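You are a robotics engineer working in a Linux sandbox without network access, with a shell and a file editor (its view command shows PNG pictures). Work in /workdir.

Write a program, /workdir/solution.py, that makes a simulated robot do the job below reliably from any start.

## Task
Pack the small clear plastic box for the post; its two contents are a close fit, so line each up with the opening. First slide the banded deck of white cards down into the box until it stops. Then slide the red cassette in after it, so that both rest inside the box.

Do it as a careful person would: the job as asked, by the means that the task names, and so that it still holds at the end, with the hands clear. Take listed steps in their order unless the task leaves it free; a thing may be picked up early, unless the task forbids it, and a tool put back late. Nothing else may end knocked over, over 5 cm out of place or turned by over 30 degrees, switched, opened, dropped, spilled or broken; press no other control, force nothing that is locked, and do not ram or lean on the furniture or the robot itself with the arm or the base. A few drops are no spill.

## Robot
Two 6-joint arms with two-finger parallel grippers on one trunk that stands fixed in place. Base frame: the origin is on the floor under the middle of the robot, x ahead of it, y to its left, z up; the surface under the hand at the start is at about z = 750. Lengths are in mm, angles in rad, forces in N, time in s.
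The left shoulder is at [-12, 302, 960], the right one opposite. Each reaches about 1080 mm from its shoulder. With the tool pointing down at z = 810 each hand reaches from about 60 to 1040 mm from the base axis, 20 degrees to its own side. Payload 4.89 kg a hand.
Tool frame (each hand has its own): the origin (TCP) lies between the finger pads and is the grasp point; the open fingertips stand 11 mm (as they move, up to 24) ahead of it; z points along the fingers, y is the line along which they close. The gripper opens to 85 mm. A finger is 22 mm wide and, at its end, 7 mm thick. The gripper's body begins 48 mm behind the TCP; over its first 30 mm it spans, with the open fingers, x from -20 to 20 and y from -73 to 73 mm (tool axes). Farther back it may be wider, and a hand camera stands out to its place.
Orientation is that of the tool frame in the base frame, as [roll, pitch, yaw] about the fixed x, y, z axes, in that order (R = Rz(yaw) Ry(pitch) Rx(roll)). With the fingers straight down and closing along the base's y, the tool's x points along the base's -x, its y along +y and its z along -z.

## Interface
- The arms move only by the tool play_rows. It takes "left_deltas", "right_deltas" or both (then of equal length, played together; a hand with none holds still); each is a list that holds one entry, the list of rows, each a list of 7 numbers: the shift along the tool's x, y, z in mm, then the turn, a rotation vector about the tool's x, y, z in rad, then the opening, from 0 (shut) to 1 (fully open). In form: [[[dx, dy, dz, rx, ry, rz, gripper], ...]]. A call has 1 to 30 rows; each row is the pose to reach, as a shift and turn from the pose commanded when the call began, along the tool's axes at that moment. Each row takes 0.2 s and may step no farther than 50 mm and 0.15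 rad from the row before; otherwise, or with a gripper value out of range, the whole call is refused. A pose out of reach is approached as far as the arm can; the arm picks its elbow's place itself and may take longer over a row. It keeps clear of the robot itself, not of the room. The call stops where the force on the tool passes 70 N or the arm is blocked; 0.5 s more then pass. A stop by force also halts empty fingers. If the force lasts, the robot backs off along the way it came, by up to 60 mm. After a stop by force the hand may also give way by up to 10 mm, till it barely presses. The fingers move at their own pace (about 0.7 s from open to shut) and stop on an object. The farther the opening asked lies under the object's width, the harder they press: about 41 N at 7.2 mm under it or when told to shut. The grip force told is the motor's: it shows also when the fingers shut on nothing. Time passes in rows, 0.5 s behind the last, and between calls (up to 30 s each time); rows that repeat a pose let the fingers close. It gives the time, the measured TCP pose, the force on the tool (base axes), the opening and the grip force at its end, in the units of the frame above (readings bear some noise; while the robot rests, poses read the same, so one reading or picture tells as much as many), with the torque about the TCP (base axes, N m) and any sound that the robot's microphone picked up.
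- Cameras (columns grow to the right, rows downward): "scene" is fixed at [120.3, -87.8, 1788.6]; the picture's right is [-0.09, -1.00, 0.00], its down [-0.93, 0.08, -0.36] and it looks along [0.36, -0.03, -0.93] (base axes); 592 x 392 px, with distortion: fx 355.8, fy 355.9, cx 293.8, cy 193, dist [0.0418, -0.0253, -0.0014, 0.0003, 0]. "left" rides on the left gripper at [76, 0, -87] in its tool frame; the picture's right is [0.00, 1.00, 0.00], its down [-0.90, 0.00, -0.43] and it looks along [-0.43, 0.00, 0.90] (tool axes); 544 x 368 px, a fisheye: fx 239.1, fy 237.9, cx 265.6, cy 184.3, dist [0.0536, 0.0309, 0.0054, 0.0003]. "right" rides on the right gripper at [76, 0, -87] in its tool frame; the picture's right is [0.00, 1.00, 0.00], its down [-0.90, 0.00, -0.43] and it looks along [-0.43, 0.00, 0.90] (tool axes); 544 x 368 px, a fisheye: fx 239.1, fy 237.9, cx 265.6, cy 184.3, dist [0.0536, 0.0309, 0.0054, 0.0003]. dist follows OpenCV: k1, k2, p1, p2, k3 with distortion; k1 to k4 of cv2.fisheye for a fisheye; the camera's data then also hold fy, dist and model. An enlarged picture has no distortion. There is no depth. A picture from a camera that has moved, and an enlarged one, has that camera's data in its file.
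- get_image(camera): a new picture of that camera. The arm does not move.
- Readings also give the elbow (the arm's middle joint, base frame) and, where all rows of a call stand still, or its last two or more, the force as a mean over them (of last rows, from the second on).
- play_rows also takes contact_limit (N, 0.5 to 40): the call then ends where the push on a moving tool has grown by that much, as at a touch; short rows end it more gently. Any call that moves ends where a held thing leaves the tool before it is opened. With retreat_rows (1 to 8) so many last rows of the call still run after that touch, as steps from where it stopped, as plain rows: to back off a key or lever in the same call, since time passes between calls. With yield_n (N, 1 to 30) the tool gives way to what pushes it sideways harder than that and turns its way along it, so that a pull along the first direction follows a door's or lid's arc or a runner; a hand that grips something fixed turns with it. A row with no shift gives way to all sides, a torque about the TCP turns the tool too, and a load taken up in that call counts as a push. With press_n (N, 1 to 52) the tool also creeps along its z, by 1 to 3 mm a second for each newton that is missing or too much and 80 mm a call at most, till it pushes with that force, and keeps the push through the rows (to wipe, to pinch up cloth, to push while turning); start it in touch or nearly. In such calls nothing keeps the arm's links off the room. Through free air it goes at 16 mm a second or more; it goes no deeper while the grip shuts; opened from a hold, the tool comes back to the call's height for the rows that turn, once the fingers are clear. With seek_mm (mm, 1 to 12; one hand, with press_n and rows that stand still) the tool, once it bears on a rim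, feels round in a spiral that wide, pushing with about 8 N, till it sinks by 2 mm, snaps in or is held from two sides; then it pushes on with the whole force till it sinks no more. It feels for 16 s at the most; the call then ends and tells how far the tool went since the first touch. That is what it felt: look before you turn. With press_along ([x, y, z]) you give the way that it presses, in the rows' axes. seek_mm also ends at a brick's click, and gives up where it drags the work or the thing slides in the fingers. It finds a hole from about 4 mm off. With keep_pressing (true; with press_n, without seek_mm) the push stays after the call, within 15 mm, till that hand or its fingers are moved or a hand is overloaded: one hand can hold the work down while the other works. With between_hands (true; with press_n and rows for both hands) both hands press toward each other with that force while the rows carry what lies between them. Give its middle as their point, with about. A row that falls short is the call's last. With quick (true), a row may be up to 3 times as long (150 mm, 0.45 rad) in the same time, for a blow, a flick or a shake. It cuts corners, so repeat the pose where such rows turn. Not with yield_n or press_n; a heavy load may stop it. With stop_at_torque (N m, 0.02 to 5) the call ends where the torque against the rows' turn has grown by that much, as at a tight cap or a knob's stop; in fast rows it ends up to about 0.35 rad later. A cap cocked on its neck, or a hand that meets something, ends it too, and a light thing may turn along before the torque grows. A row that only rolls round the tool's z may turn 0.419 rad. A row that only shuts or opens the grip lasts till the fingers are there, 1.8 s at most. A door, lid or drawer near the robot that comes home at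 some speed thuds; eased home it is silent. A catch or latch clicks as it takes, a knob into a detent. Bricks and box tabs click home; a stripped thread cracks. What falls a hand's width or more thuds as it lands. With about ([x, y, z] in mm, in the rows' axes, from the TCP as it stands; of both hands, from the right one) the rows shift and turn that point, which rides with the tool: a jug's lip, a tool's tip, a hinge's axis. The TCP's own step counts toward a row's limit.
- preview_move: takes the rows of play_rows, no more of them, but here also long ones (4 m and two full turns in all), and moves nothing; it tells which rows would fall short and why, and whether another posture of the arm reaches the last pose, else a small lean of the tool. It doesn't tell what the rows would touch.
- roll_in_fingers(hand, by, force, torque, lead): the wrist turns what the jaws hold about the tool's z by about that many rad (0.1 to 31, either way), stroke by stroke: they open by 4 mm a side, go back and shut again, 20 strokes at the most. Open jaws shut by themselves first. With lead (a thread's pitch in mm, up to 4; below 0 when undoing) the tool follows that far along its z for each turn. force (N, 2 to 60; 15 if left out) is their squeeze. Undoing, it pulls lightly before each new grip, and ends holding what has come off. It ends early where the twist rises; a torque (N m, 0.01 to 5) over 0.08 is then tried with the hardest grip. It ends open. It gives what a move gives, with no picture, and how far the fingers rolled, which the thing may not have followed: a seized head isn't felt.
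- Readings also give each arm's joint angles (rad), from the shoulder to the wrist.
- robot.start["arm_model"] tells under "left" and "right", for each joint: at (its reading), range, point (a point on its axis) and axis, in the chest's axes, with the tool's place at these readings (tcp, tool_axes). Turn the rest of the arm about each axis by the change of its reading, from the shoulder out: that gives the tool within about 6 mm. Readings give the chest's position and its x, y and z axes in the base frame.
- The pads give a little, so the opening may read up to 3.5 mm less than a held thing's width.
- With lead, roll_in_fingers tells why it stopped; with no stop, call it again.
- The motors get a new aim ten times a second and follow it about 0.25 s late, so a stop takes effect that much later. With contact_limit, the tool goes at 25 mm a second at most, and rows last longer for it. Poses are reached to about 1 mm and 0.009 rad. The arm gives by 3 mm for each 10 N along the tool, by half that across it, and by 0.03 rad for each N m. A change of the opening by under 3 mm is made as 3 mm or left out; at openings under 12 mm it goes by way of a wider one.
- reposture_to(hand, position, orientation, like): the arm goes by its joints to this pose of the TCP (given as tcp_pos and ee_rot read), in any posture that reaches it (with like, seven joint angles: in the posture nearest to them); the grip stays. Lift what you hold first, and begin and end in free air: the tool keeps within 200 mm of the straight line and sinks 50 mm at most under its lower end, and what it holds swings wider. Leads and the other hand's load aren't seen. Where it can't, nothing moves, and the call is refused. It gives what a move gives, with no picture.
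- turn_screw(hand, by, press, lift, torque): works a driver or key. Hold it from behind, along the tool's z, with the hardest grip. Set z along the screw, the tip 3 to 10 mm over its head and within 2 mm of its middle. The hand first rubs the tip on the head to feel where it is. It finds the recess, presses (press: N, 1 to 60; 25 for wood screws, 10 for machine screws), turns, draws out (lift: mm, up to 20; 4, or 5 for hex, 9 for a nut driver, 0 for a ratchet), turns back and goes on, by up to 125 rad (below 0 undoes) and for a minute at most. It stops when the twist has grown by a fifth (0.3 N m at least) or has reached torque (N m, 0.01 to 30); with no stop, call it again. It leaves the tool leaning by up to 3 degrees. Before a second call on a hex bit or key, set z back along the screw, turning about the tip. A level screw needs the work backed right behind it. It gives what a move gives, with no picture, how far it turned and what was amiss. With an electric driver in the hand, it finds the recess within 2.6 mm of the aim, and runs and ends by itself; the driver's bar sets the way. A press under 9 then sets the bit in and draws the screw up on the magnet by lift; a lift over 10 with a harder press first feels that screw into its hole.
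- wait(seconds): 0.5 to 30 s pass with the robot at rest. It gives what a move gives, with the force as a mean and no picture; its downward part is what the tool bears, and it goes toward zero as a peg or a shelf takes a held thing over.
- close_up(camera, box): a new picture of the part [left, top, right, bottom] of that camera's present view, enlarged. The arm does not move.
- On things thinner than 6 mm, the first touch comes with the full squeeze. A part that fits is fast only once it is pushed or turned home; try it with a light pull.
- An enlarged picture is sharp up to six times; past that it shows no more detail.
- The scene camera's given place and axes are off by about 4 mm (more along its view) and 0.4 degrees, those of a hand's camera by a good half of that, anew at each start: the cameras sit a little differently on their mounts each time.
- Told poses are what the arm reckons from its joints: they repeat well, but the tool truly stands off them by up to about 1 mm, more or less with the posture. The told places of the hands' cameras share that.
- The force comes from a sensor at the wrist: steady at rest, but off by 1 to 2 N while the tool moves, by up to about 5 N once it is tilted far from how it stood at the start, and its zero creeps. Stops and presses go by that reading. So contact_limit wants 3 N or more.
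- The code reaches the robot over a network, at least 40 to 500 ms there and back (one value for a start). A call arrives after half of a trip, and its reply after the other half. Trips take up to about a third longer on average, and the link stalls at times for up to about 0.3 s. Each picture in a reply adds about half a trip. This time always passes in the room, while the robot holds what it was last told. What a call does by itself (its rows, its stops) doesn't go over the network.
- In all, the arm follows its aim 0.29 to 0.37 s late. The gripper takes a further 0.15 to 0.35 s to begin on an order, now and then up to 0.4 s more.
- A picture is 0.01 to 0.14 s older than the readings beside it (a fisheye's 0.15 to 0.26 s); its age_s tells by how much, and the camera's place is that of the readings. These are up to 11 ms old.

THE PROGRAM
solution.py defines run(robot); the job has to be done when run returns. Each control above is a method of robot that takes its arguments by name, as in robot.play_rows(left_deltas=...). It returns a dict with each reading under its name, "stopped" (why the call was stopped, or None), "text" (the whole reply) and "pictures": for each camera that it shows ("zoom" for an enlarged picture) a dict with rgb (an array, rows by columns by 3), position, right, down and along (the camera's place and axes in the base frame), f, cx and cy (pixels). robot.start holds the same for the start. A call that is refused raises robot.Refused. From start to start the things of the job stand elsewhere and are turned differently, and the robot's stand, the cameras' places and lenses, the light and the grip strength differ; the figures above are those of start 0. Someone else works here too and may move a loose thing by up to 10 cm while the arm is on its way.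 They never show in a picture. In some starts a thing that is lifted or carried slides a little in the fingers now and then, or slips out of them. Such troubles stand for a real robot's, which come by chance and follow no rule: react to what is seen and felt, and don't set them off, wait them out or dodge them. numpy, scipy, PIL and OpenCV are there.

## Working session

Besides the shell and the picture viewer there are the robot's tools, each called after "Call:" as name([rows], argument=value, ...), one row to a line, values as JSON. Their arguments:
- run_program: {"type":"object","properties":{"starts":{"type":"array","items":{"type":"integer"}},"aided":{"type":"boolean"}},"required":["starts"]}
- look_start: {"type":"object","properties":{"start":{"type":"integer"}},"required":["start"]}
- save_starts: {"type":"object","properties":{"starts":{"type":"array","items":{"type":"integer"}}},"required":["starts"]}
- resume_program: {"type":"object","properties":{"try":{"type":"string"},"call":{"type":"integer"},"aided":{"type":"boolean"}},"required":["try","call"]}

Start 0 reads:
time_s: 0.0
left_tcp_pos: [559.5, -39.1, 1069.2]
left_ee_rot: [3.142, 0.0, 3.142]
left_force: [0.0, 0.0, 0.0]
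left_wrist_torque: [0.0, 0.0, 0.0]
left_finger_gap: 85.2
left_grip_force: 0.1
left_joint angles: [0.545, 0.422, 0.0, 1.241, 1.663, 1.571, 0.545]
left_elbow: [206.1, 323.9, 1348.0]
right_tcp_pos: [395.0, -396.7, 1012.1]
right_ee_rot: [3.141, 0.002, 3.142]
right_force: [0.0, 0.0, 0.0]
right_wrist_torque: [0.0, 0.0, 0.0]
right_finger_gap: 85.2
right_grip_force: 0.0
right_joint angles: [-0.342, -0.419, 0.0, 2.232, 1.813, 1.569, -0.342]
right_elbow: [-101.0, -355.0, 1347.9]
chest position: [-0.1, 0.0, 960.1]
chest axes: [[1.0, 0.0, 0.0], [0.0, 1.0, 0.0], [0.0, 0.0, 1.0]]
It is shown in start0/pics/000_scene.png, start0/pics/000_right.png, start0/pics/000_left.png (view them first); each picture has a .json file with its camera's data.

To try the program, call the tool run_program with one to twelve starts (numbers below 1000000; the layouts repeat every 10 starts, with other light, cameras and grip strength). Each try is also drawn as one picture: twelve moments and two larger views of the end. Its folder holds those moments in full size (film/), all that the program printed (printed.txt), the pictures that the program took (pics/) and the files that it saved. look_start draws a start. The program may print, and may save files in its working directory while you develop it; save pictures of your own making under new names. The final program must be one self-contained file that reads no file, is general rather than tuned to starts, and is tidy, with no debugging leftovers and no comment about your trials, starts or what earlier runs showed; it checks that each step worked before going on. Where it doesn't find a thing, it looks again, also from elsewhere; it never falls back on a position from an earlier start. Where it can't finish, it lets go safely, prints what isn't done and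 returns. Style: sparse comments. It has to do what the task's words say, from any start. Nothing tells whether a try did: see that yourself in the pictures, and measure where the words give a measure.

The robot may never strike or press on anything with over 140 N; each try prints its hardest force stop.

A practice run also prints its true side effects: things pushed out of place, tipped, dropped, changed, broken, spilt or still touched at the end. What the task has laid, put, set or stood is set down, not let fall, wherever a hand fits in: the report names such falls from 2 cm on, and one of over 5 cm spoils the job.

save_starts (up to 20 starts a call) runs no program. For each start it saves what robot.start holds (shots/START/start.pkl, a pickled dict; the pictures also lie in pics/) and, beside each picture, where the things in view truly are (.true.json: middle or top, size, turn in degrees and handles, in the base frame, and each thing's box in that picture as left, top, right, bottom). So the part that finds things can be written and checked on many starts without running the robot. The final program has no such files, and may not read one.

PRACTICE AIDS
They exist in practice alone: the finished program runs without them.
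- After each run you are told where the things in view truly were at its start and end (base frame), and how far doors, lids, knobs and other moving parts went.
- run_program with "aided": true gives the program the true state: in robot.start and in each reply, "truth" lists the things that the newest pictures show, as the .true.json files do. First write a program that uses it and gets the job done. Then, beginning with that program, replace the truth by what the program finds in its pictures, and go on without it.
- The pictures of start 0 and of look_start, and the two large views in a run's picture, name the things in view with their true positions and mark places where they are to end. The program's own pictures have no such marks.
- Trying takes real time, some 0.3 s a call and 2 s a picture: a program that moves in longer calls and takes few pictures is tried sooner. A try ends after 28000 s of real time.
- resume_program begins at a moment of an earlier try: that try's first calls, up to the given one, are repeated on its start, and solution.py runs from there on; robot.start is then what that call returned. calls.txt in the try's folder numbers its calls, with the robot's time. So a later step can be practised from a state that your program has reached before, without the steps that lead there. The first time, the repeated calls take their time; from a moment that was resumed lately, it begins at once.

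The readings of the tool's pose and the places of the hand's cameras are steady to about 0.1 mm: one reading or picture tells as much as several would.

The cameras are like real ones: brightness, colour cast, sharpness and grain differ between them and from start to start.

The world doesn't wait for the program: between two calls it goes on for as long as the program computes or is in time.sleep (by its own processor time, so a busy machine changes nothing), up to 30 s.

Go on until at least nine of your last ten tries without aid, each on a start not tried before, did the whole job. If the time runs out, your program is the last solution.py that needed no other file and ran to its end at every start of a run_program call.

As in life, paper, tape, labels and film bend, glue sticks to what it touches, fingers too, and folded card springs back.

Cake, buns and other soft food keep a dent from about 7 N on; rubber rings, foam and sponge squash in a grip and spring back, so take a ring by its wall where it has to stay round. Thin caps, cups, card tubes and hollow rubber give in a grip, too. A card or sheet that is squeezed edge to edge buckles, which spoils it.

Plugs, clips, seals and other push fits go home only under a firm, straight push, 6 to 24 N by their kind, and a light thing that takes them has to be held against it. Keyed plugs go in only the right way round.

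```bash
cd /workdir; ls -laR . | head -50; for f in start0/pics/*.json; do echo $f; cat $f; echo; done; nproc; python3 -c "import cv2, scipy, numpy; print(cv2.__version__, scipy.__version__, numpy.__version__)"
```

```text
.:
total 16
drwxr-xr-x  4 agent agent 4096 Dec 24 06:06 .
drwxr-xr-x 22 root  root  4096 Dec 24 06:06 ..
drwxr-xr-x  2 agent agent 4096 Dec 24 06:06 pics
drwxr-xr-x  3 agent agent 4096 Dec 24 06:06 start0

./pics:
total 8
drwxr-xr-x 2 agent agent 4096 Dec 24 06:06 .
drwxr-xr-x 4 agent agent 4096 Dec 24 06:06 ..

./start0:
total 12
drwxr-xr-x 3 agent agent 4096 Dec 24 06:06 .
drwxr-xr-x 4 agent agent 4096 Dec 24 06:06 ..
drwxr-xr-x 2 agent agent 4096 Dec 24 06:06 pics

./start0/pics:
total 944
drwxr-xr-x 2 agent agent   4096 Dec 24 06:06 .
drwxr-xr-x 3 agent agent   4096 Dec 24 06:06 ..
-rw-r--r-- 1 agent agent    267 Jan  1  1970 000_left.json
-rw-r--r-- 1 agent agent 309941 Jan  1  1970 000_left.png
-rw-r--r-- 1 agent agent    270 Jan  1  1970 000_right.json
-rw-r--r-- 1 agent agent 302384 Jan  1  1970 000_right.png
-rw-r--r-- 1 agent agent    273 Jan  1  1970 000_scene.json
-rw-r--r-- 1 agent agent 330923 Jan  1  1970 000_scene.png
start0/pics/000_left.json
{"position": [483.5, -38.7, 1156.5], "right": [-0.0012, 1.0, -0.0004], "down": [0.903, 0.0013, 0.4296], "along": [0.4296, 0.0001, -0.903], "f": 239.1, "cx": 265.6, "cy": 184.3, "fy": 237.9, "dist": [0.0536, 0.0309, 0.0054, 0.0003], "model": "fisheye", "age_s": 0.253}
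start0/pics/000_right.json
{"position": [318.9, -396.1, 1099.8], "right": [-0.0014, 1.0, -0.0002], "down": [0.9022, 0.0014, 0.4314], "along": [0.4314, 0.0003, -0.9022], "f": 239.1, "cx": 265.6, "cy": 184.3, "fy": 237.9, "dist": [0.0536, 0.0309, 0.0054, 0.0003], "model": "fisheye", "age_s": 0.239}
start0/pics/000_scene.json
{"position": [120.3, -87.8, 1788.6], "right": [-0.089, -0.996, 0.0], "down": [-0.9282, 0.083, -0.3626], "along": [0.3612, -0.0323, -0.9319], "f": 355.8, "cx": 293.8, "cy": 193.0, "fy": 355.9, "dist": [0.0418, -0.0253, -0.0014, 0.0003, 0], "model": "radial", "age_s": 0.076}
2
4.12.0 1.16.1 2.3.5
```

View /workdir/start0/pics/000_scene.png

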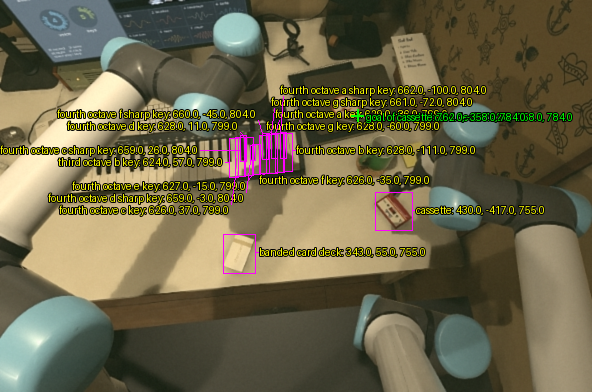

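View /workdir/start0/pics/000_left.png

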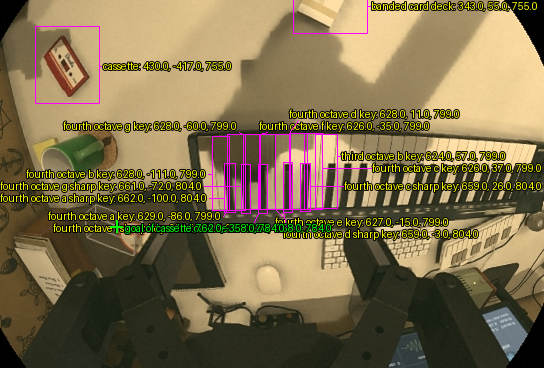

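View /workdir/start0/pics/000_right.png

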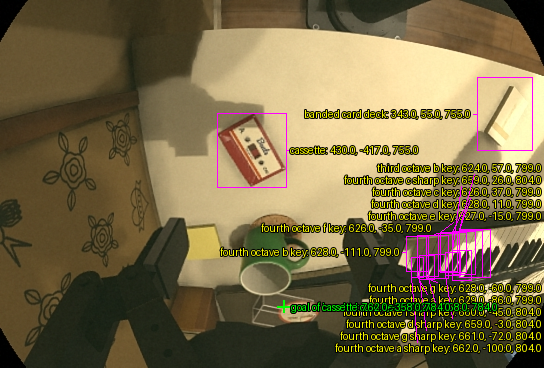

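Call:
save_starts(starts=[0,1,2,3,4,5,6,7,8,9])

```text
shots/0: start.pkl, pics/000_scene.true.json, pics/000_right.true.json, pics/000_left.true.json
shots/1: start.pkl, pics/000_scene.true.json, pics/000_right.true.json, pics/000_left.true.json
shots/2: start.pkl, pics/000_scene.true.json, pics/000_right.true.json, pics/000_left.true.json
shots/3: start.pkl, pics/000_scene.true.json, pics/000_right.true.json, pics/000_left.true.json
shots/4: start.pkl, pics/000_scene.true.json, pics/000_right.true.json, pics/000_left.true.json
shots/5: start.pkl, pics/000_scene.true.json, pics/000_right.true.json, pics/000_left.true.json
shots/6: start.pkl, pics/000_scene.true.json, pics/000_right.true.json, pics/000_left.true.json
shots/7: start.pkl, pics/000_scene.true.json, pics/000_right.true.json, pics/000_left.true.json
shots/8: start.pkl, pics/000_scene.true.json, pics/000_right.true.json, pics/000_left.true.json
shots/9: start.pkl, pics/000_scene.true.json, pics/000_right.true.json, pics/000_left.true.json
```

```bash
cd /workdir; ls -R shots/0; cat shots/0/pics/000_scene.true.json | head -c 6000; echo; python3 -c "
import pickle
d=pickle.load(open('shots/0/start.pkl','rb'))
for k,v in d.items():
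    if k=='pictures':
        for c,p in v.items(): print(c,{kk:(vv.shape if kk=='rgb' else vv) for kk,vv in p.items()})
    else: print(k,repr(v))
"
```

```text
shots/0:
pics
start.pkl

shots/0/pics:
000_left.json
000_left.png
000_left.true.json
000_right.json
000_right.png
000_right.true.json
000_scene.json
000_scene.png
000_scene.true.json
{"time_s": 0.0, "things": [{"name": "banded card deck", "centre": [343.0, 55.0, 755.0], "size": [100.0, 58.0, 11.0], "yaw": -24.0, "tilt": 0, "foot_top_z": [750.0, 761.0], "box": [223, 234, 255, 273]}, {"name": "clear card box", "top": [762.0, -358.0, 784.0], "size": [110.0, 62.0], "yaw": -110.0}, {"name": "cassette", "centre": [430.0, -417.0, 755.0], "size": [100.0, 64.0, 10.0], "yaw": 29.0, "tilt": 0, "foot_top_z": [750.0, 759.0], "box": [375, 192, 412, 230]}, {"name": "fourth octave f key", "centre": [626.0, -35.0, 799.0], "handles": [[592.0, -38.0, 805.0]], "moves": "turns", "axis": [0.02, -1.0, 0.0], "pivot": [725.0, 553.0, 799.0], "now": -0.0, "shut_open": [0.0, 3.0], "box": [259, 135, 269, 173]}, {"name": "fourth octave g key", "centre": [628.0, -60.0, 799.0], "handles": [[592.0, -62.0, 805.0]], "moves": "turns", "axis": [0.02, -1.0, 0.0], "pivot": [725.0, 553.0, 799.0], "now": -0.0, "shut_open": [0.0, 3.0], "box": [266, 134, 277, 173]}, {"name": "fourth octave e key", "centre": [627.0, -15.0, 799.0], "handles": [[591.0, -14.0, 805.0]], "moves": "turns", "axis": [0.02, -1.0, 0.0], "pivot": [725.0, 553.0, 799.0], "now": -0.0, "shut_open": [0.0, 3.0], "box": [252, 144, 260, 174]}, {"name": "fourth octave a key", "centre": [629.0, -86.0, 799.0], "handles": [[593.0, -86.0, 805.0]], "moves": "turns", "axis": [0.02, -1.0, 0.0], "pivot": [725.0, 553.0, 799.0], "now": -0.0, "shut_open": [0.0, 3.0], "box": [275, 133, 284, 172]}, {"name":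 "fourth octave d key", "centre": [628.0, 11.0, 799.0], "handles": [[590.0, 10.0, 805.0]], "moves": "turns", "axis": [0.02, -1.0, 0.0], "pivot": [725.0, 553.0, 799.0], "now": -0.0, "shut_open": [0.0, 3.0], "box": [244, 137, 253, 175]}, {"name": "fourth octave f sharp key", "centre": [660.0, -45.0, 804.0], "handles": [[638.0, -45.0, 815.0]], "moves": "turns", "axis": [0.02, -1.0, 0.0], "pivot": [725.0, 553.0, 799.0], "now": -0.0, "shut_open": [0.0, 3.0], "box": [262, 133, 268, 159]}, {"name": "fourth octave d sharp key", "centre": [659.0, -3.0, 804.0], "handles": [[637.0, -3.0, 815.0]], "moves": "turns", "axis": [0.02, -1.0, 0.0], "pivot": [725.0, 553.0, 799.0], "now": -0.0, "shut_open": [0.0, 3.0], "box": [250, 145, 255, 160]}, {"name": "fourth octave g sharp key", "centre": [661.0, -72.0, 804.0], "handles": [[638.0, -73.0, 815.0]], "moves": "turns", "axis": [0.02, -1.0, 0.0], "pivot": [725.0, 553.0, 799.0], "now": -0.0, "shut_open": [0.0, 3.0], "box": [271, 133, 277, 158]}, {"name": "fourth octave b key", "centre": [628.0, -111.0, 799.0], "handles": [[593.0, -110.0, 805.0]], "moves": "turns", "axis": [0.02, -1.0, 0.0], "pivot": [725.0, 553.0, 799.0], "now": -0.0, "shut_open": [0.0, 3.0], "box": [283, 133, 292, 171]}, {"name": "fourth octave c key", "centre": [626.0, 37.0, 799.0], "handles": [[590.0, 34.0, 805.0]], "moves": "turns", "axis": [0.02, -1.0, 0.0], "pivot": [725.0, 553.0, 799.0], "now": -0.0, "shut_open": [0.0, 3.0], "box": [235, 137, 245, 176]}, {"name": "fourth octave a sharp key", "centre": [662.0, -100.0, 804.0], "handles": [[639.0, -100.0, 815.0]], "moves": "turns", "axis": [0.02, -1.0, 0.0], "pivot": [725.0, 553.0, 799.0], "now": -0.0, "shut_open": [0.0, 3.0], "box": [280, 132, 286, 158]}, {"name": "fourth octave c sharp key", "centre": [659.0, 26.0, 804.0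], "handles": [[636.0, 26.0, 815.0]], "moves": "turns", "axis": [0.02, -1.0, 0.0], "pivot": [725.0, 553.0, 799.0], "now": -0.0, "shut_open": [0.0, 3.0], "box": [240, 135, 246, 161]}, {"name": "third octave b key", "centre": [624.0, 57.0, 799.0], "handles": [[589.0, 58.0, 805.0]], "moves": "turns", "axis": [0.02, -1.0, 0.0], "pivot": [725.0, 553.0, 799.0], "now": -0.0, "shut_open": [0.0, 3.0], "box": [229, 138, 238, 177]}]}
stopped None
text 'time_s: 0.0\nleft_tcp_pos: [559.5, -39.1, 1069.2]\nleft_ee_rot: [3.142, 0.0, 3.142]\nleft_force: [0.0, 0.0, 0.0]\nleft_wrist_torque: [0.0, 0.0, 0.0]\nleft_finger_gap: 85.2\nleft_grip_force: 0.1\nleft_joint angles: [0.545, 0.422, 0.0, 1.241, 1.663, 1.571, 0.545]\nleft_elbow: [206.1, 323.9, 1348.0]\nright_tcp_pos: [395.0, -396.7, 1012.1]\nright_ee_rot: [3.141, 0.002, 3.142]\nright_force: [0.0, 0.0, 0.0]\nright_wrist_torque: [0.0, 0.0, 0.0]\nright_finger_gap: 85.2\nright_grip_force: 0.0\nright_joint angles: [-0.342, -0.419, 0.0, 2.232, 1.813, 1.569, -0.342]\nright_elbow: [-101.0, -355.0, 1347.9]\nchest position: [-0.1, 0.0, 960.1]\nchest axes: [[1.0, 0.0, 0.0], [0.0, 1.0, 0.0], [0.0, 0.0, 1.0]]'
time_s 0.0
left_tcp_pos [559.5, -39.1, 1069.2]
left_ee_rot [3.142, 0.0, 3.142]
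left_force [0.0, 0.0, 0.0]
left_wrist_torque [0.0, 0.0, 0.0]
left_finger_gap 85.2
left_grip_force 0.1
left_joint angles [0.545, 0.422, 0.0, 1.241, 1.663, 1.571, 0.545]
left_elbow [206.1, 323.9, 1348.0]
right_tcp_pos [395.0, -396.7, 1012.1]
right_ee_rot [3.141, 0.002, 3.142]
right_force [0.0, 0.0, 0.0]
right_wrist_torque [0.0, 0.0, 0.0]
right_finger_gap 85.2
right_grip_force 0.0
right_joint angles [-0.342, -0.419, 0.0, 2.232, 1.813, 1.569, -0.342]
right_elbow [-101.0, -355.0, 1347.9]
chest position [-0.1, 0.0, 960.1]
chest axes [[1.0, 0.0, 0.0], [0.0, 1.0, 0.0], [0.0, 0.0, 1.0]]
scene {'position': array([ 120.3,  -87.8, 1788.6]), 'right': array([-0.089, -0.996,  0.   ]), 'down': array([-0.9282,  0.083 , -0.3626]), 'along': array([ 0.3612, -0.0323, -0.9319]), 'f': 355.8, 'cx': 293.8, 'cy': 193.0, 'fy': 355.9, 'dist': array([ 0.0418, -0.0253, -0.0014,  0.0003,  0.    ]), 'model': 'radial', 'age_s': 0.076, 'rgb': (392, 592, 3)}
right {'position': array([ 318.9, -396.1, 1099.8]), 'right': array([-1.4e-03,  1.0e+00, -2.0e-04]), 'down': array([0.9022, 0.0014, 0.4314]), 'along': array([ 4.314e-01,  3.000e-04, -9.022e-01]), 'f': 239.1, 'cx': 265.6, 'cy': 184.3, 'fy': 237.9, 'dist': array([0.0536, 0.0309, 0.0054, 0.0003]), 'model': 'fisheye', 'age_s': 0.239, 'rgb': (368, 544, 3)}
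left {'position': array([ 483.5,  -38.7, 1156.5]), 'right': array([-1.2e-03,  1.0e+00, -4.0e-04]), 'down': array([0.903 , 0.0013, 0.4296]), 'along': array([ 4.296e-01,  1.000e-04, -9.030e-01]), 'f': 239.1, 'cx': 265.6, 'cy': 184.3, 'fy': 237.9, 'dist': array([0.0536, 0.0309, 0.0054, 0.0003]), 'model': 'fisheye', 'age_s': 0.253, 'rgb': (368, 544, 3)}
arm_model {'left': {'at': [0.54437, 0.42324, 0.0, 1.24041, 1.66295, 1.5708, 0.54489], 'range': [[-2.96706, 2.96706], [-1.65806, 1.95477], [0.0, 0.0], [0.03491, 2.86234], [-1.15192, 4.76475], [-2.96706, 2.96706], [-3.05433, 3.05433]], 'point': [[60.0, 420.0, 0.0], [-11.5, 301.9, 0.0], [-11.5, 301.9, 0.0], [205.7, 323.6, 387.5], [539.6, 121.5, 351.2], [473.8, 12.9, 351.2], [559.3, -38.9, 251.1]], 'axis': [[0.0, 0.0, -1.0], [0.5178, 0.8555, 0.0], [0.0, 0.0, 0.0], [0.5178, 0.8555, 0.0], [-0.5178, -0.8555, 0.0], [0.8555, -0.5178, -0.0007], [0.0006, -0.0003, 1.0]], 'slides': [False, False, False, False, False, False, False], 'tcp': [559.2, -38.9, 109.0], 'tool_axes': [[-1.0, -0.0006, 0.0006], [-0.0006, 1.0, 0.0003], [-0.0006, 0.0003, -1.0]]}, 'right': {'at': [-0.34156, -0.41923, 0.0, 2.23245, 1.81427, 1.56975, -0.34243], 'range': [[-2.96706, 2.96706], [-1.65806, 1.95477], [0.0, 0.0], [0.03491, 2.86234], [-1.15192, 4.76475], [-2.96706, 2.96706], [-3.05433, 3.05433]], 'point': [[60.0, -420.0, 0.0], [106.2, -290.0, 0.0], [106.2, -290.0, 0.0], [-100.7, -355.5, 388.2], [257.9, -482.9, 294.1], [300.4, -363.3, 294.1], [394.8, -396.7, 194.2]], 'axis': [[0.0, 0.0, 1.0], [0.335, 0.9422, 0.0], [0.0, 0.0, 0.0], [0.335, 0.9422, 0.0], [-0.335, -0.9422, 0.0], [-0.9422, 0.335, -0.0011], [0.0013, 0.0006, -1.0]], 'slides': [False, False, False, False, False, False, False], 'tcp': [395.0, -396.6, 52.2], 'tool_axes': [[-1.0, -0.0008, -0.0013], [-0.0008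, 1.0, 0.0006], [0.0013, 0.0006, -1.0]]}}
```

```bash
cd /workdir; cat > tools_a.py <<'E'
import json,glob,sys,pickle,numpy as np,cv2
for s in range(10):
    seen={}
    for c in ['scene','left','right']:
        for t in json.load(open(f'shots/{s}/pics/000_{c}.true.json'))['things']:
            if 'key' in t['name'] and 'octave' in t['name']: continue
            seen[t['name']]={k:v for k,v in t.items() if k not in('box','name')}
    d=pickle.load(open(f'shots/{s}/start.pkl','rb'))
    print(s,d['left_tcp_pos'],d['right_tcp_pos'],d['chest position'],d['pictures']['scene']['position'])
    for k,v in seen.items(): print('   ',k,v)
    ims=[cv2.cvtColor(d['pictures'][c]['rgb'],cv2.COLOR_RGB2BGR) for c in ['scene','left','right']]
    sc=cv2.resize(ims[0],None,fx=2,fy=2,interpolation=cv2.INTER_CUBIC)
    o=np.zeros((784,1184+544,3),np.uint8); o[:,:1184]=sc; o[:368,1184:]=ims[1]; o[400:768,1184:]=ims[2]
    cv2.imwrite(f'pics/s{s}.png',o)
E
python3 tools_a.py
```

```text
0 [559.5, -39.1, 1069.2] [395.0, -396.7, 1012.1] [-0.1, 0.0, 960.1] [ 120.3  -87.8 1788.6]
    banded card deck {'centre': [343.0, 55.0, 755.0], 'size': [100.0, 58.0, 11.0], 'yaw': -24.0, 'tilt': 0, 'foot_top_z': [750.0, 761.0]}
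    clear card box {'top': [762.0, -358.0, 784.0], 'size': [110.0, 62.0], 'yaw': -110.0}
    cassette {'centre': [430.0, -417.0, 755.0], 'size': [100.0, 64.0, 10.0], 'yaw': 29.0, 'tilt': 0, 'foot_top_z': [750.0, 759.0]}
1 [560.8, -10.5, 1016.3] [384.1, -408.3, 1100.2] [0.1, 0.1, 960.0] [ 762.4 -268.8 1796.9]
    banded card deck {'centre': [401.0, -9.0, 755.0], 'size': [100.0, 58.0, 11.0], 'yaw': 87.0, 'tilt': 0, 'foot_top_z': [750.0, 761.0]}
    clear card box {'top': [812.0, -358.0, 784.0], 'size': [110.0, 62.0], 'yaw': -110.0}
    cassette {'centre': [421.0, -342.0, 755.0], 'size': [100.0, 64.0, 10.0], 'yaw': -15.0, 'tilt': 0, 'foot_top_z': [750.0, 759.0]}
2 [558.2, 49.0, 1090.5] [502.9, -420.5, 1080.3] [-0.1, -0.1, 960.0] [ 292.5  -58.2 1868.7]
    banded card deck {'centre': [434.0, 69.0, 755.0], 'size': [100.0, 58.0, 11.0], 'yaw': -168.0, 'tilt': 0, 'foot_top_z': [750.0, 761.0]}
    clear card box {'top': [812.0, -408.0, 784.0], 'size': [110.0, 62.0], 'yaw': -110.0}
    cassette {'centre': [338.0, -109.0, 755.0], 'size': [100.0, 64.0, 10.0], 'yaw': 108.0, 'tilt': 0, 'foot_top_z': [750.0, 759.0]}
    mug {'centre': [645.0, -430.0, 803.0], 'size': [116.0, 78.0, 95.0], 'yaw': 110.0, 'tilt': 0, 'foot_top_z': [756.0, 851.0], 'handles': [[627.0, -380.0, 811.0]]}
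3 [560.3, 8.0, 1031.0] [467.2, -376.7, 1027.2] [-0.0, -0.0, 959.9] [ 135.7 -154.3 1769.5]
    banded card deck {'centre': [340.0, -46.0, 755.0], 'size': [100.0, 58.0, 11.0], 'yaw': 58.0, 'tilt': 0, 'foot_top_z': [750.0, 761.0]}
    clear card box {'top': [762.0, -358.0, 784.0], 'size': [110.0, 62.0], 'yaw': -110.0}
    cassette {'centre': [489.0, -179.0, 755.0], 'size': [100.0, 64.0, 10.0], 'yaw': -112.0, 'tilt': 0, 'foot_top_z': [750.0, 759.0]}
4 [466.9, -83.6, 1035.3] [370.5, -420.5, 1080.8] [0.1, -0.0, 959.9] [ 314.2 -435.7 1756.7]
    banded card deck {'centre': [467.0, -94.0, 755.0], 'size': [100.0, 58.0, 11.0], 'yaw': 167.0, 'tilt': 0, 'foot_top_z': [750.0, 761.0]}
    clear card box {'top': [762.0, -358.0, 784.0], 'size': [110.0, 62.0], 'yaw': -110.0}
    cassette {'centre': [344.0, -490.0, 755.0], 'size': [100.0, 64.0, 10.0], 'yaw': -93.0, 'tilt': 0, 'foot_top_z': [750.0, 759.0]}
5 [558.6, 42.4, 1069.2] [573.6, -394.3, 1056.1] [0.1, -0.1, 960.2] [ 818.8 -146.3 1871.4]
    banded card deck {'centre': [783.0, 128.0, 755.0], 'size': [100.0, 58.0, 11.0], 'yaw': 2.0, 'tilt': 0, 'foot_top_z': [750.0, 761.0]}
    clear card box {'top': [1062.0, -358.0, 784.0], 'size': [110.0, 62.0], 'yaw': -110.0}
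    cassette {'centre': [619.0, -390.0, 755.0], 'size': [100.0, 64.0, 10.0], 'yaw': -66.0, 'tilt': 0, 'foot_top_z': [750.0, 759.0]}
    mug {'centre': [895.0, -380.0, 803.0], 'size': [116.0, 78.0, 95.0], 'yaw': 110.0, 'tilt': 0, 'foot_top_z': [756.0, 851.0], 'handles': [[877.0, -330.0, 811.0]]}
    coaster {'centre': [895.0, -380.0, 753.0], 'size': [100.0, 100.0, 6.0], 'yaw': -90.0, 'tilt': 0, 'foot_top_z': [750.0, 756.0]}
6 [465.2, -93.0, 1029.9] [386.6, -405.3, 1021.0] [-0.1, -0.1, 960.0] [ 440.6 -437.3 2161.4]
    banded card deck {'centre': [368.0, -13.0, 755.0], 'size': [100.0, 58.0, 11.0], 'yaw': 122.0, 'tilt': 0, 'foot_top_z': [750.0, 761.0]}
    clear card box {'top': [762.0, -358.0, 784.0], 'size': [110.0, 62.0], 'yaw': -110.0}
    cassette {'centre': [349.0, -461.0, 755.0], 'size': [100.0, 64.0, 10.0], 'yaw': 22.0, 'tilt': 0, 'foot_top_z': [750.0, 759.0]}
    mug {'centre': [595.0, -380.0, 803.0], 'size': [116.0, 78.0, 95.0], 'yaw': 110.0, 'tilt': 0, 'foot_top_z': [756.0, 851.0], 'handles': [[577.0, -330.0, 811.0]]}
7 [560.3, 21.1, 1037.5] [406.0, -386.0, 1093.1] [0.0, 0.1, 960.1] [ 161.9 -129.9 1769.1]
    banded card deck {'centre': [481.0, 75.0, 755.0], 'size': [100.0, 58.0, 11.0], 'yaw': -107.0, 'tilt': 0, 'foot_top_z': [750.0, 761.0]}
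    clear card box {'top': [812.0, -358.0, 784.0], 'size': [110.0, 62.0], 'yaw': -110.0}
    cassette {'centre': [437.0, -345.0, 755.0], 'size': [100.0, 64.0, 10.0], 'yaw': -175.0, 'tilt': 0, 'foot_top_z': [750.0, 759.0]}
8 [556.4, 66.6, 1047.4] [469.6, -363.5, 1051.8] [-0.1, 0.1, 960.0] [ 397.3  100.8 1853.3]
    banded card deck {'centre': [379.0, 109.0, 755.0], 'size': [100.0, 58.0, 11.0], 'yaw': -113.0, 'tilt': 0, 'foot_top_z': [750.0, 761.0]}
    clear card box {'top': [762.0, -358.0, 784.0], 'size': [110.0, 62.0], 'yaw': -110.0}
    cassette {'centre': [305.0, -88.0, 755.0], 'size': [100.0, 64.0, 10.0], 'yaw': 21.0, 'tilt': 0, 'foot_top_z': [750.0, 759.0]}
9 [556.8, -66.7, 1036.4] [433.8, -450.8, 1073.4] [0.1, -0.0, 960.1] [ 383.2 -116.4 1833.8]
    banded card deck {'centre': [461.0, -57.0, 755.0], 'size': [100.0, 58.0, 11.0], 'yaw': 66.0, 'tilt': 0, 'foot_top_z': [750.0, 761.0]}
    clear card box {'top': [762.0, -358.0, 784.0], 'size': [110.0, 62.0], 'yaw': -110.0}
    cassette {'centre': [295.0, -296.0, 755.0], 'size': [100.0, 64.0, 10.0], 'yaw': -2.0, 'tilt': 0, 'foot_top_z': [750.0, 759.0]}
```

View /workdir/pics/s0.png

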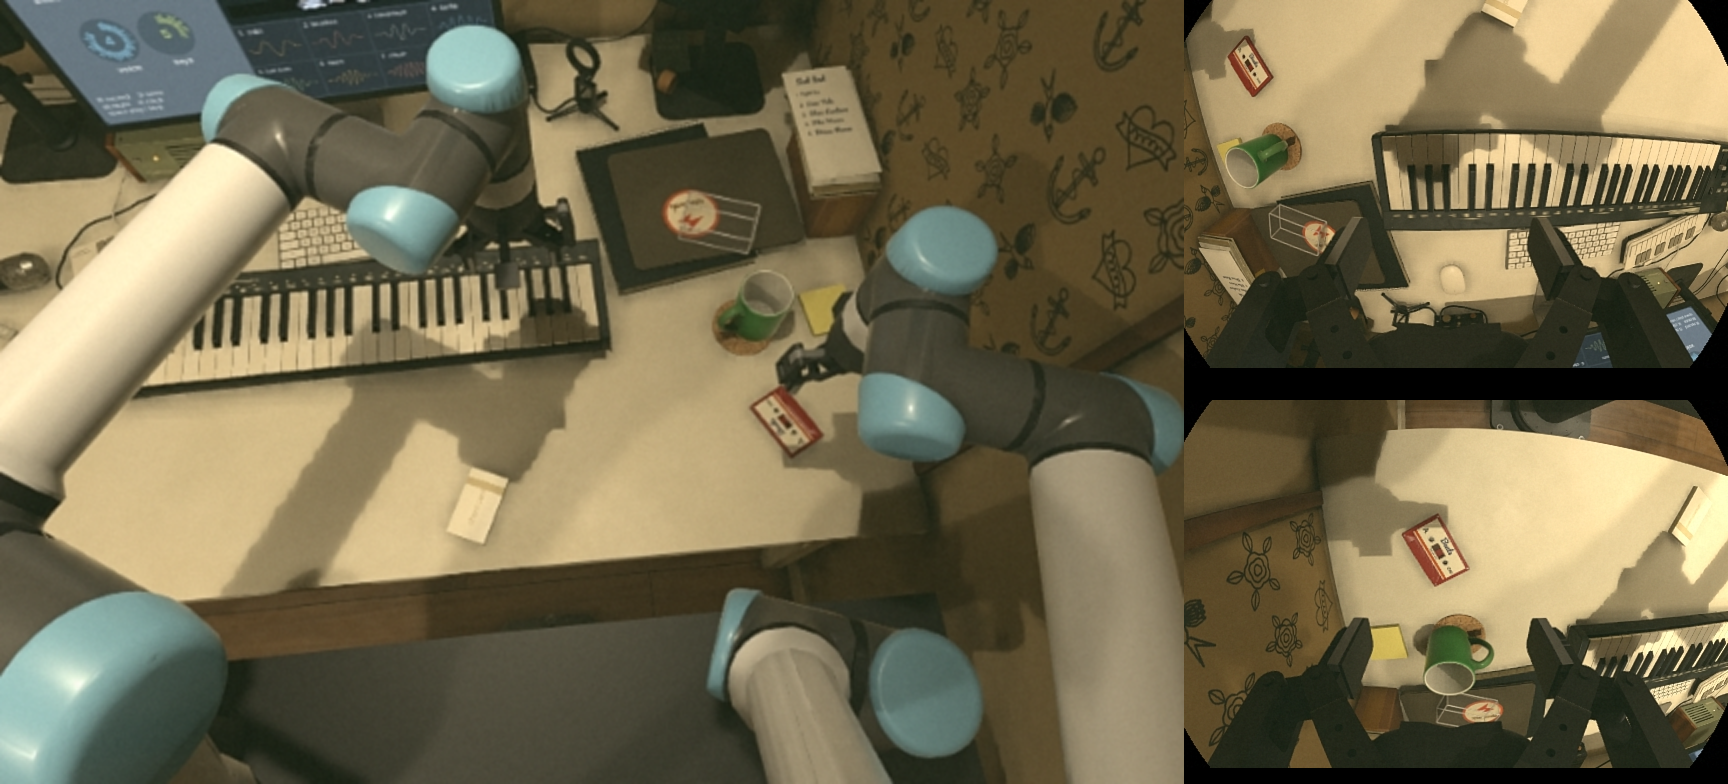

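View /workdir/pics/s1.png

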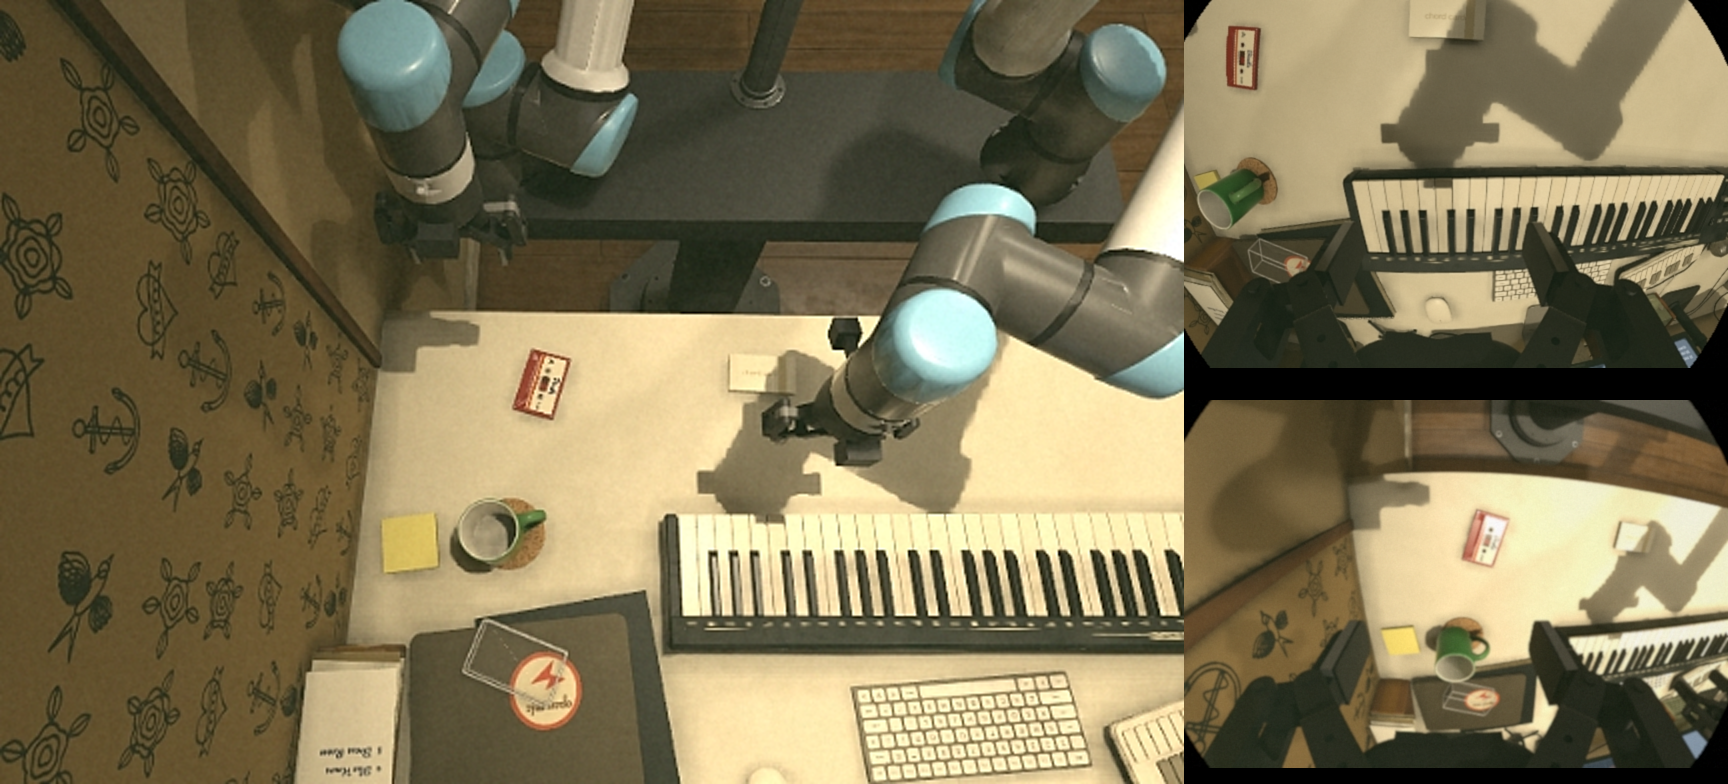

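View /workdir/pics/s5.png

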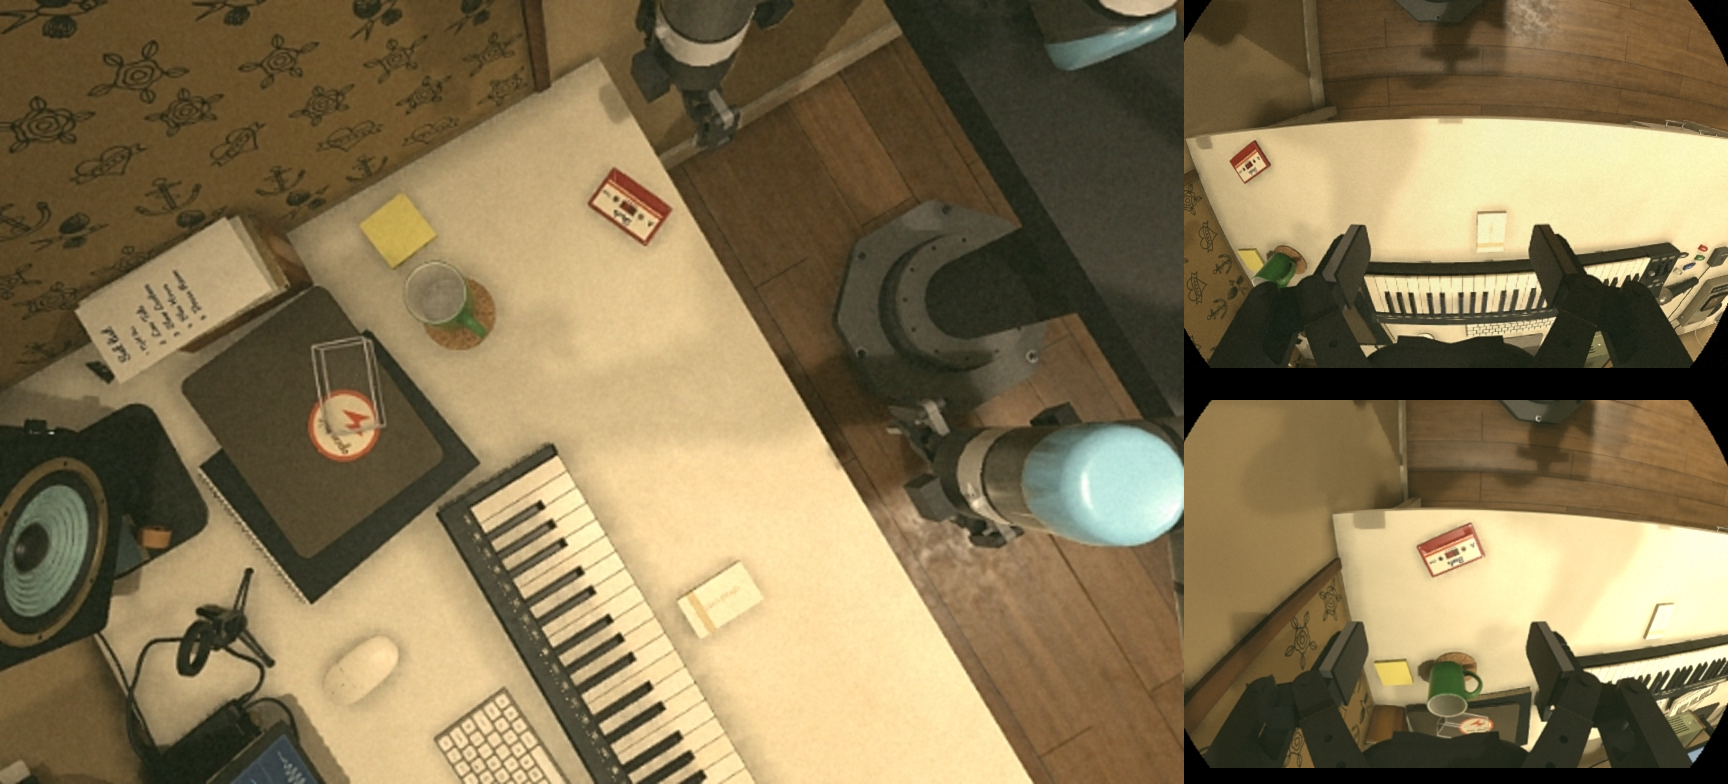

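View /workdir/pics/s2.png

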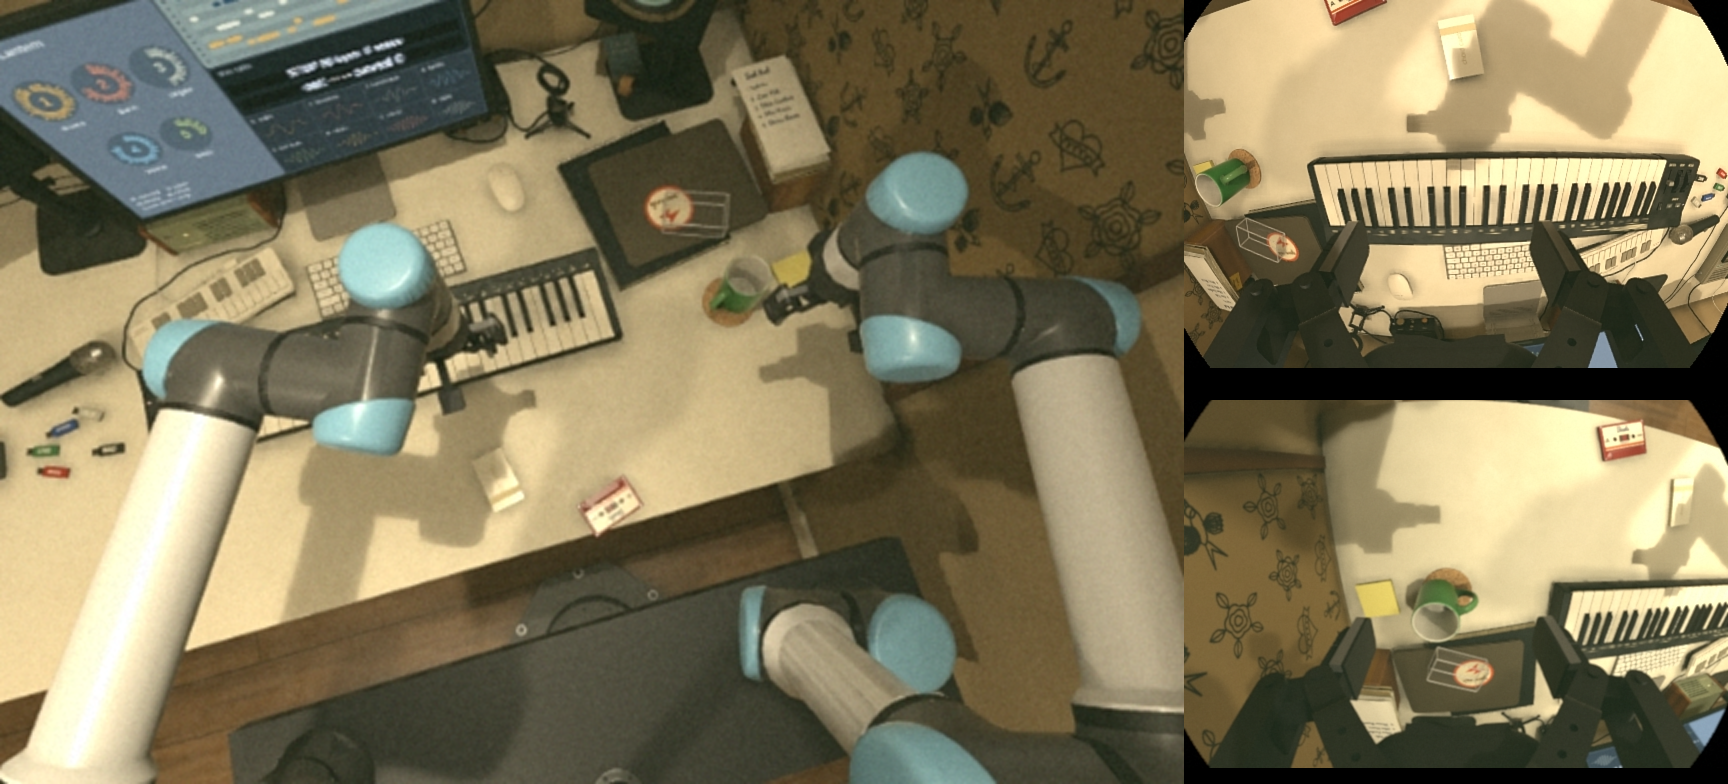

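```bash
cd /workdir; cat > lib.py <<'E'
import numpy as np, cv2
from scipy.spatial.transform import Rotation as Rot

def rmat(rpy): return Rot.from_euler('xyz', rpy).as_matrix()
def down(yaw):
    "tool pointing down; yaw=0 has tool x along base -x"
    return Rot.from_euler('z', yaw).as_matrix() @ np.diag([-1.,1,-1])
class Bot:
    def __init__(s, robot):
        s.r=robot; s.last=robot.start; s.grip={'left':1.,'right':1.}
    def pose(s,h):
        return np.array(s.last[h+'_tcp_pos'],float), rmat(s.last[h+'_ee_rot'])
    def move(s,h,p,R=None,g=None,step=40,rstep=0.12,**kw):
        for _ in range(5):
            p0,R0=s.pose(h)
            if R is None: R=R0
            if g is not None: s.grip[h]=g
            d=R0.T@(np.asarray(p,float)-p0); rv=Rot.from_matrix(R0.T@R).as_rotvec()
            n=max(1,int(np.ceil(max(np.linalg.norm(d)/step,np.linalg.norm(rv)/rstep))))
            rows=[[*(d*(i+1)/n),*(rv*(i+1)/n),s.grip[h]] for i in range(min(n,30))]
            s.last=s.r.play_rows(**{h+'_deltas':[[[float(x) for x in r] for r in rows]]},**kw)
            if n<=30 or s.last['stopped']: break
        return s.last
def truth(r,name):
    for t in r['truth'] if isinstance(r['truth'],list) else r['truth']['things']:
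        if t['name']==name: return t
E
cat > solution.py <<'E'
import sys; sys.path.insert(0,'/workdir')
E
cat lib.py > solution.py; cat >> solution.py <<'E'
def run(robot):
    b=Bot(robot)
    print([t for t in robot.start['truth'] if 'key' not in t['name']] if isinstance(robot.start['truth'],list) else robot.start['truth'])
    r=robot.close_up(camera='scene',box=[320,80,400,140]); print(r['text']); print({k:{a:c for a,c in v.items() if a!='rgb'} for k,v in r['pictures'].items()})
    r=b.move('right',[762,-358,1000],down(0)); print(r['text'], r['pictures'].keys())
    r=b.move('right',[762,-358,900],down(0))
    r=robot.get_image(camera='right')
    r=robot.close_up(camera='right',box=[160,60,380,240])
    print({k:{a:c for a,c in v.items() if a!='rgb'} for k,v in r['pictures'].items()})
    r=b.move('right',[720,-358,900],down(0))
    r=robot.close_up(camera='right',box=[160,90,380,270])
    r=b.move('right',[820,-358,900],down(0))
    r=robot.close_up(camera='right',box=[160,0,380,180])
    r=b.move('right',[762,-358,1000],down(0))
    r=b.move('right',[430,-417,1000],down(0))
    r=b.move('right',[430,-417,860],down(0))
    r=robot.close_up(camera='right',box=[160,60,380,240])
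    r=b.move('right',[430,-417,1000],down(0))
    r=b.move('left',[343,55,1000],down(0))
    r=b.move('left',[343,55,860],down(0))
    r=robot.close_up(camera='left',box=[160,60,380,240])
E
```

```text
(no output)
```

Call:
run_program(starts=[0], aided=true)

```text
start 0: the program ran to its end; ended at 19 s after 17 calls; force stops 0; side effects: none; picture: runs/002_start0/film.png
truly, at the start (base frame, mm): banded card deck middle [343.0, 55.0, 755.0], turned -24.0 degrees; clear card box top [762.0, -358.0, 784.0], turned -110.0 degrees; cassette middle [430.0, -417.0, 755.0], turned 29.0 degrees; fourth octave f key middle [626.0, -35.0, 799.0], turned to -0.0 degrees (shut 0.0, open 3.0); fourth octave g key middle [628.0, -60.0, 799.0], turned to -0.0 degrees (shut 0.0, open 3.0); fourth octave e key middle [627.0, -15.0, 799.0], turned to -0.0 degrees (shut 0.0, open 3.0); fourth octave a key middle [629.0, -86.0, 799.0], turned to -0.0 degrees (shut 0.0, open 3.0); fourth octave d key middle [628.0, 11.0, 799.0], turned to -0.0 degrees (shut 0.0, open 3.0); fourth octave f sharp key middle [660.0, -45.0, 804.0], turned to -0.0 degrees (shut 0.0, open 3.0); fourth octave d sharp key middle [659.0, -3.0, 804.0], turned to -0.0 degrees (shut 0.0, open 3.0); fourth octave g sharp key middle [661.0, -72.0, 804.0], turned to -0.0 degrees (shut 0.0, open 3.0); fourth octave b key middle [628.0, -111.0, 799.0], turned to -0.0 degrees (shut 0.0, open 3.0); fourth octave c key middle [626.0, 37.0, 799.0], turned to -0.0 degrees (shut 0.0, open 3.0); fourth octave a sharp key middle [662.0, -100.0, 804.0], turned to -0.0 degrees (shut 0.0, open 3.0); fourth octave c sharp key middle [659.0, 26.0, 804.0], turned to -0.0 degrees (shut 0.0, open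 3.0); third octave b key middle [624.0, 57.0, 799.0], turned to -0.0 degrees (shut 0.0, open 3.0)
truly, at the end (base frame, mm): banded card deck middle [343.0, 55.0, 755.0], turned -24.0 degrees; clear card box top [762.0, -358.0, 784.0], turned -110.0 degrees; cassette middle [430.0, -417.0, 755.0], turned 29.0 degrees; mug middle [595.0, -380.0, 803.0], turned 110.0 degrees; third octave b key middle [624.0, 57.0, 799.0], turned to -0.0 degrees (shut 0.0, open 3.0); third octave a key middle [625.0, 82.0, 799.0], turned to -0.0 degrees (shut 0.0, open 3.0); fourth octave c key middle [626.0, 37.0, 799.0], turned to -0.0 degrees (shut 0.0, open 3.0); third octave g key middle [625.0, 108.0, 799.0], turned to -0.0 degrees (shut 0.0, open 3.0); fourth octave d key middle [628.0, 11.0, 799.0], turned to -0.0 degrees (shut 0.0, open 3.0); third octave f key middle [623.0, 133.0, 799.0], turned to -0.0 degrees (shut 0.0, open 3.0); fourth octave e key middle [627.0, -15.0, 799.0], turned to -0.0 degrees (shut 0.0, open 3.0); coaster middle [595.0, -380.0, 753.0], turned -90.0 degrees; fourth octave f key middle [626.0, -35.0, 799.0], turned to -0.0 degrees (shut 0.0, open 3.0); third octave e key middle [624.0, 153.0, 799.0], turned to -0.0 degrees (shut 0.0, open 3.0); third octave d key middle [624.0, 179.0, 799.0], turned to -0.0 degrees (shut 0.0, open 3.0); fourth octave g key middle [628.0, -60.0, 799.0], turned to -0.0 degrees (shut 0.0, open 3.0)
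truly, parts that move: fourth octave f key turns from 0 (shut) to 3 (open) degrees: -0 at the start, -0 to -0 on the way, -0 at the end; fourth octave g key turns from 0 (shut) to 3 (open) degrees: -0 at the start, -0 to -0 on the way, -0 at the end; fourth octave e key turns from 0 (shut) to 3 (open) degrees: -0 at the start, -0 to -0 on the way, -0 at the end; fourth octave a key turns from 0 (shut) to 3 (open) degrees: -0 at the start, -0 to -0 on the way, -0 at the end; fourth octave d key turns from 0 (shut) to 3 (open) degrees: -0 at the start, -0 to -0 on the way, -0 at the end; fourth octave f sharp key turns from 0 (shut) to 3 (open) degrees: -0 at the start, -0 to -0 on the way, -0 at the end; fourth octave d sharp key turns from 0 (shut) to 3 (open) degrees: -0 at the start, -0 to -0 on the way, -0 at the end; fourth octave g sharp key turns from 0 (shut) to 3 (open) degrees: -0 at the start, -0 to -0 on the way, -0 at the end
[{'name': 'banded card deck', 'centre': [343.0, 55.0, 755.0], 'size': [100.0, 58.0, 11.0], 'yaw': -24.0, 'tilt': 0, 'foot_top_z': [750.0, 761.0]}, {'name': 'clear card box', 'top': [762.0, -358.0, 784.0], 'size': [110.0, 62.0], 'yaw': -110.0}, {'name': 'cassette', 'centre': [430.0, -417.0, 755.0], 'size': [100.0, 64.0, 10.0], 'yaw': 29.0, 'tilt': 0, 'foot_top_z': [750.0, 759.0]}]
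6.57 times; it has an f, cx and cy of its own
{'zoom': {'position': array([ 120.3,  -87.8, 1788.6]), 'right': array([-0.089, -0.996,  0.   ]), 'down': array([-0.9282,  0.083 , -0.3626]), 'along': array([ 0.3612, -0.0323, -0.9319]), 'f': 2338.3, 'cx': -137.0, 'cy': 738.5, 'age_s': 0.079}}
time_s: 3.0
left_tcp_pos: [559.9, -38.8, 1069.1]
left_ee_rot: [3.142, 0.0, -3.14]
left_force: [-0.3, -0.1, -0.6]
left_wrist_torque: [0.01, -0.04, 0.0]
left_finger_gap: 85.2
left_grip_force: 0.1
left_joint angles: [0.545, 0.422, 0.0, 1.241, 1.663, 1.571, 0.545]
left_elbow: [206.1, 323.9, 1348.0]
right_tcp_pos: [761.9, -358.0, 999.5]
right_ee_rot: [3.141, -0.002, -3.139]
right_force: [0.1, -0.9, -0.2]
right_wrist_torque: [0.13, 0.01, 0.0]
right_finger_gap: 85.2
right_grip_force: 0.0
right_joint angles: [-0.103, 0.517, 0.0, 1.281, 1.796, 1.571, -0.105]
right_elbow: [268.8, -435.0, 1330.1]
right joints allow a turn about the tool's z of: [3.142, -2.967]
chest position: [0.1, -0.1, 960.1]
chest axes: [[1.0, 0.0001, -0.0001], [-0.0001, 1.0, 0.0001], [0.0001, -0.0001, 1.0]] dict_keys([])
{'zoom': {'position': array([ 686.1, -357.4,  988. ]), 'right': array([-0.0016,  1.    ,  0.    ]), 'down': array([0.9022, 0.0014, 0.4312]), 'along': array([ 4.312e-01,  7.000e-04, -9.022e-01]), 'f': 514.0, 'cx': 259.5, 'cy': 361.8, 'age_s': 0.251}}
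```

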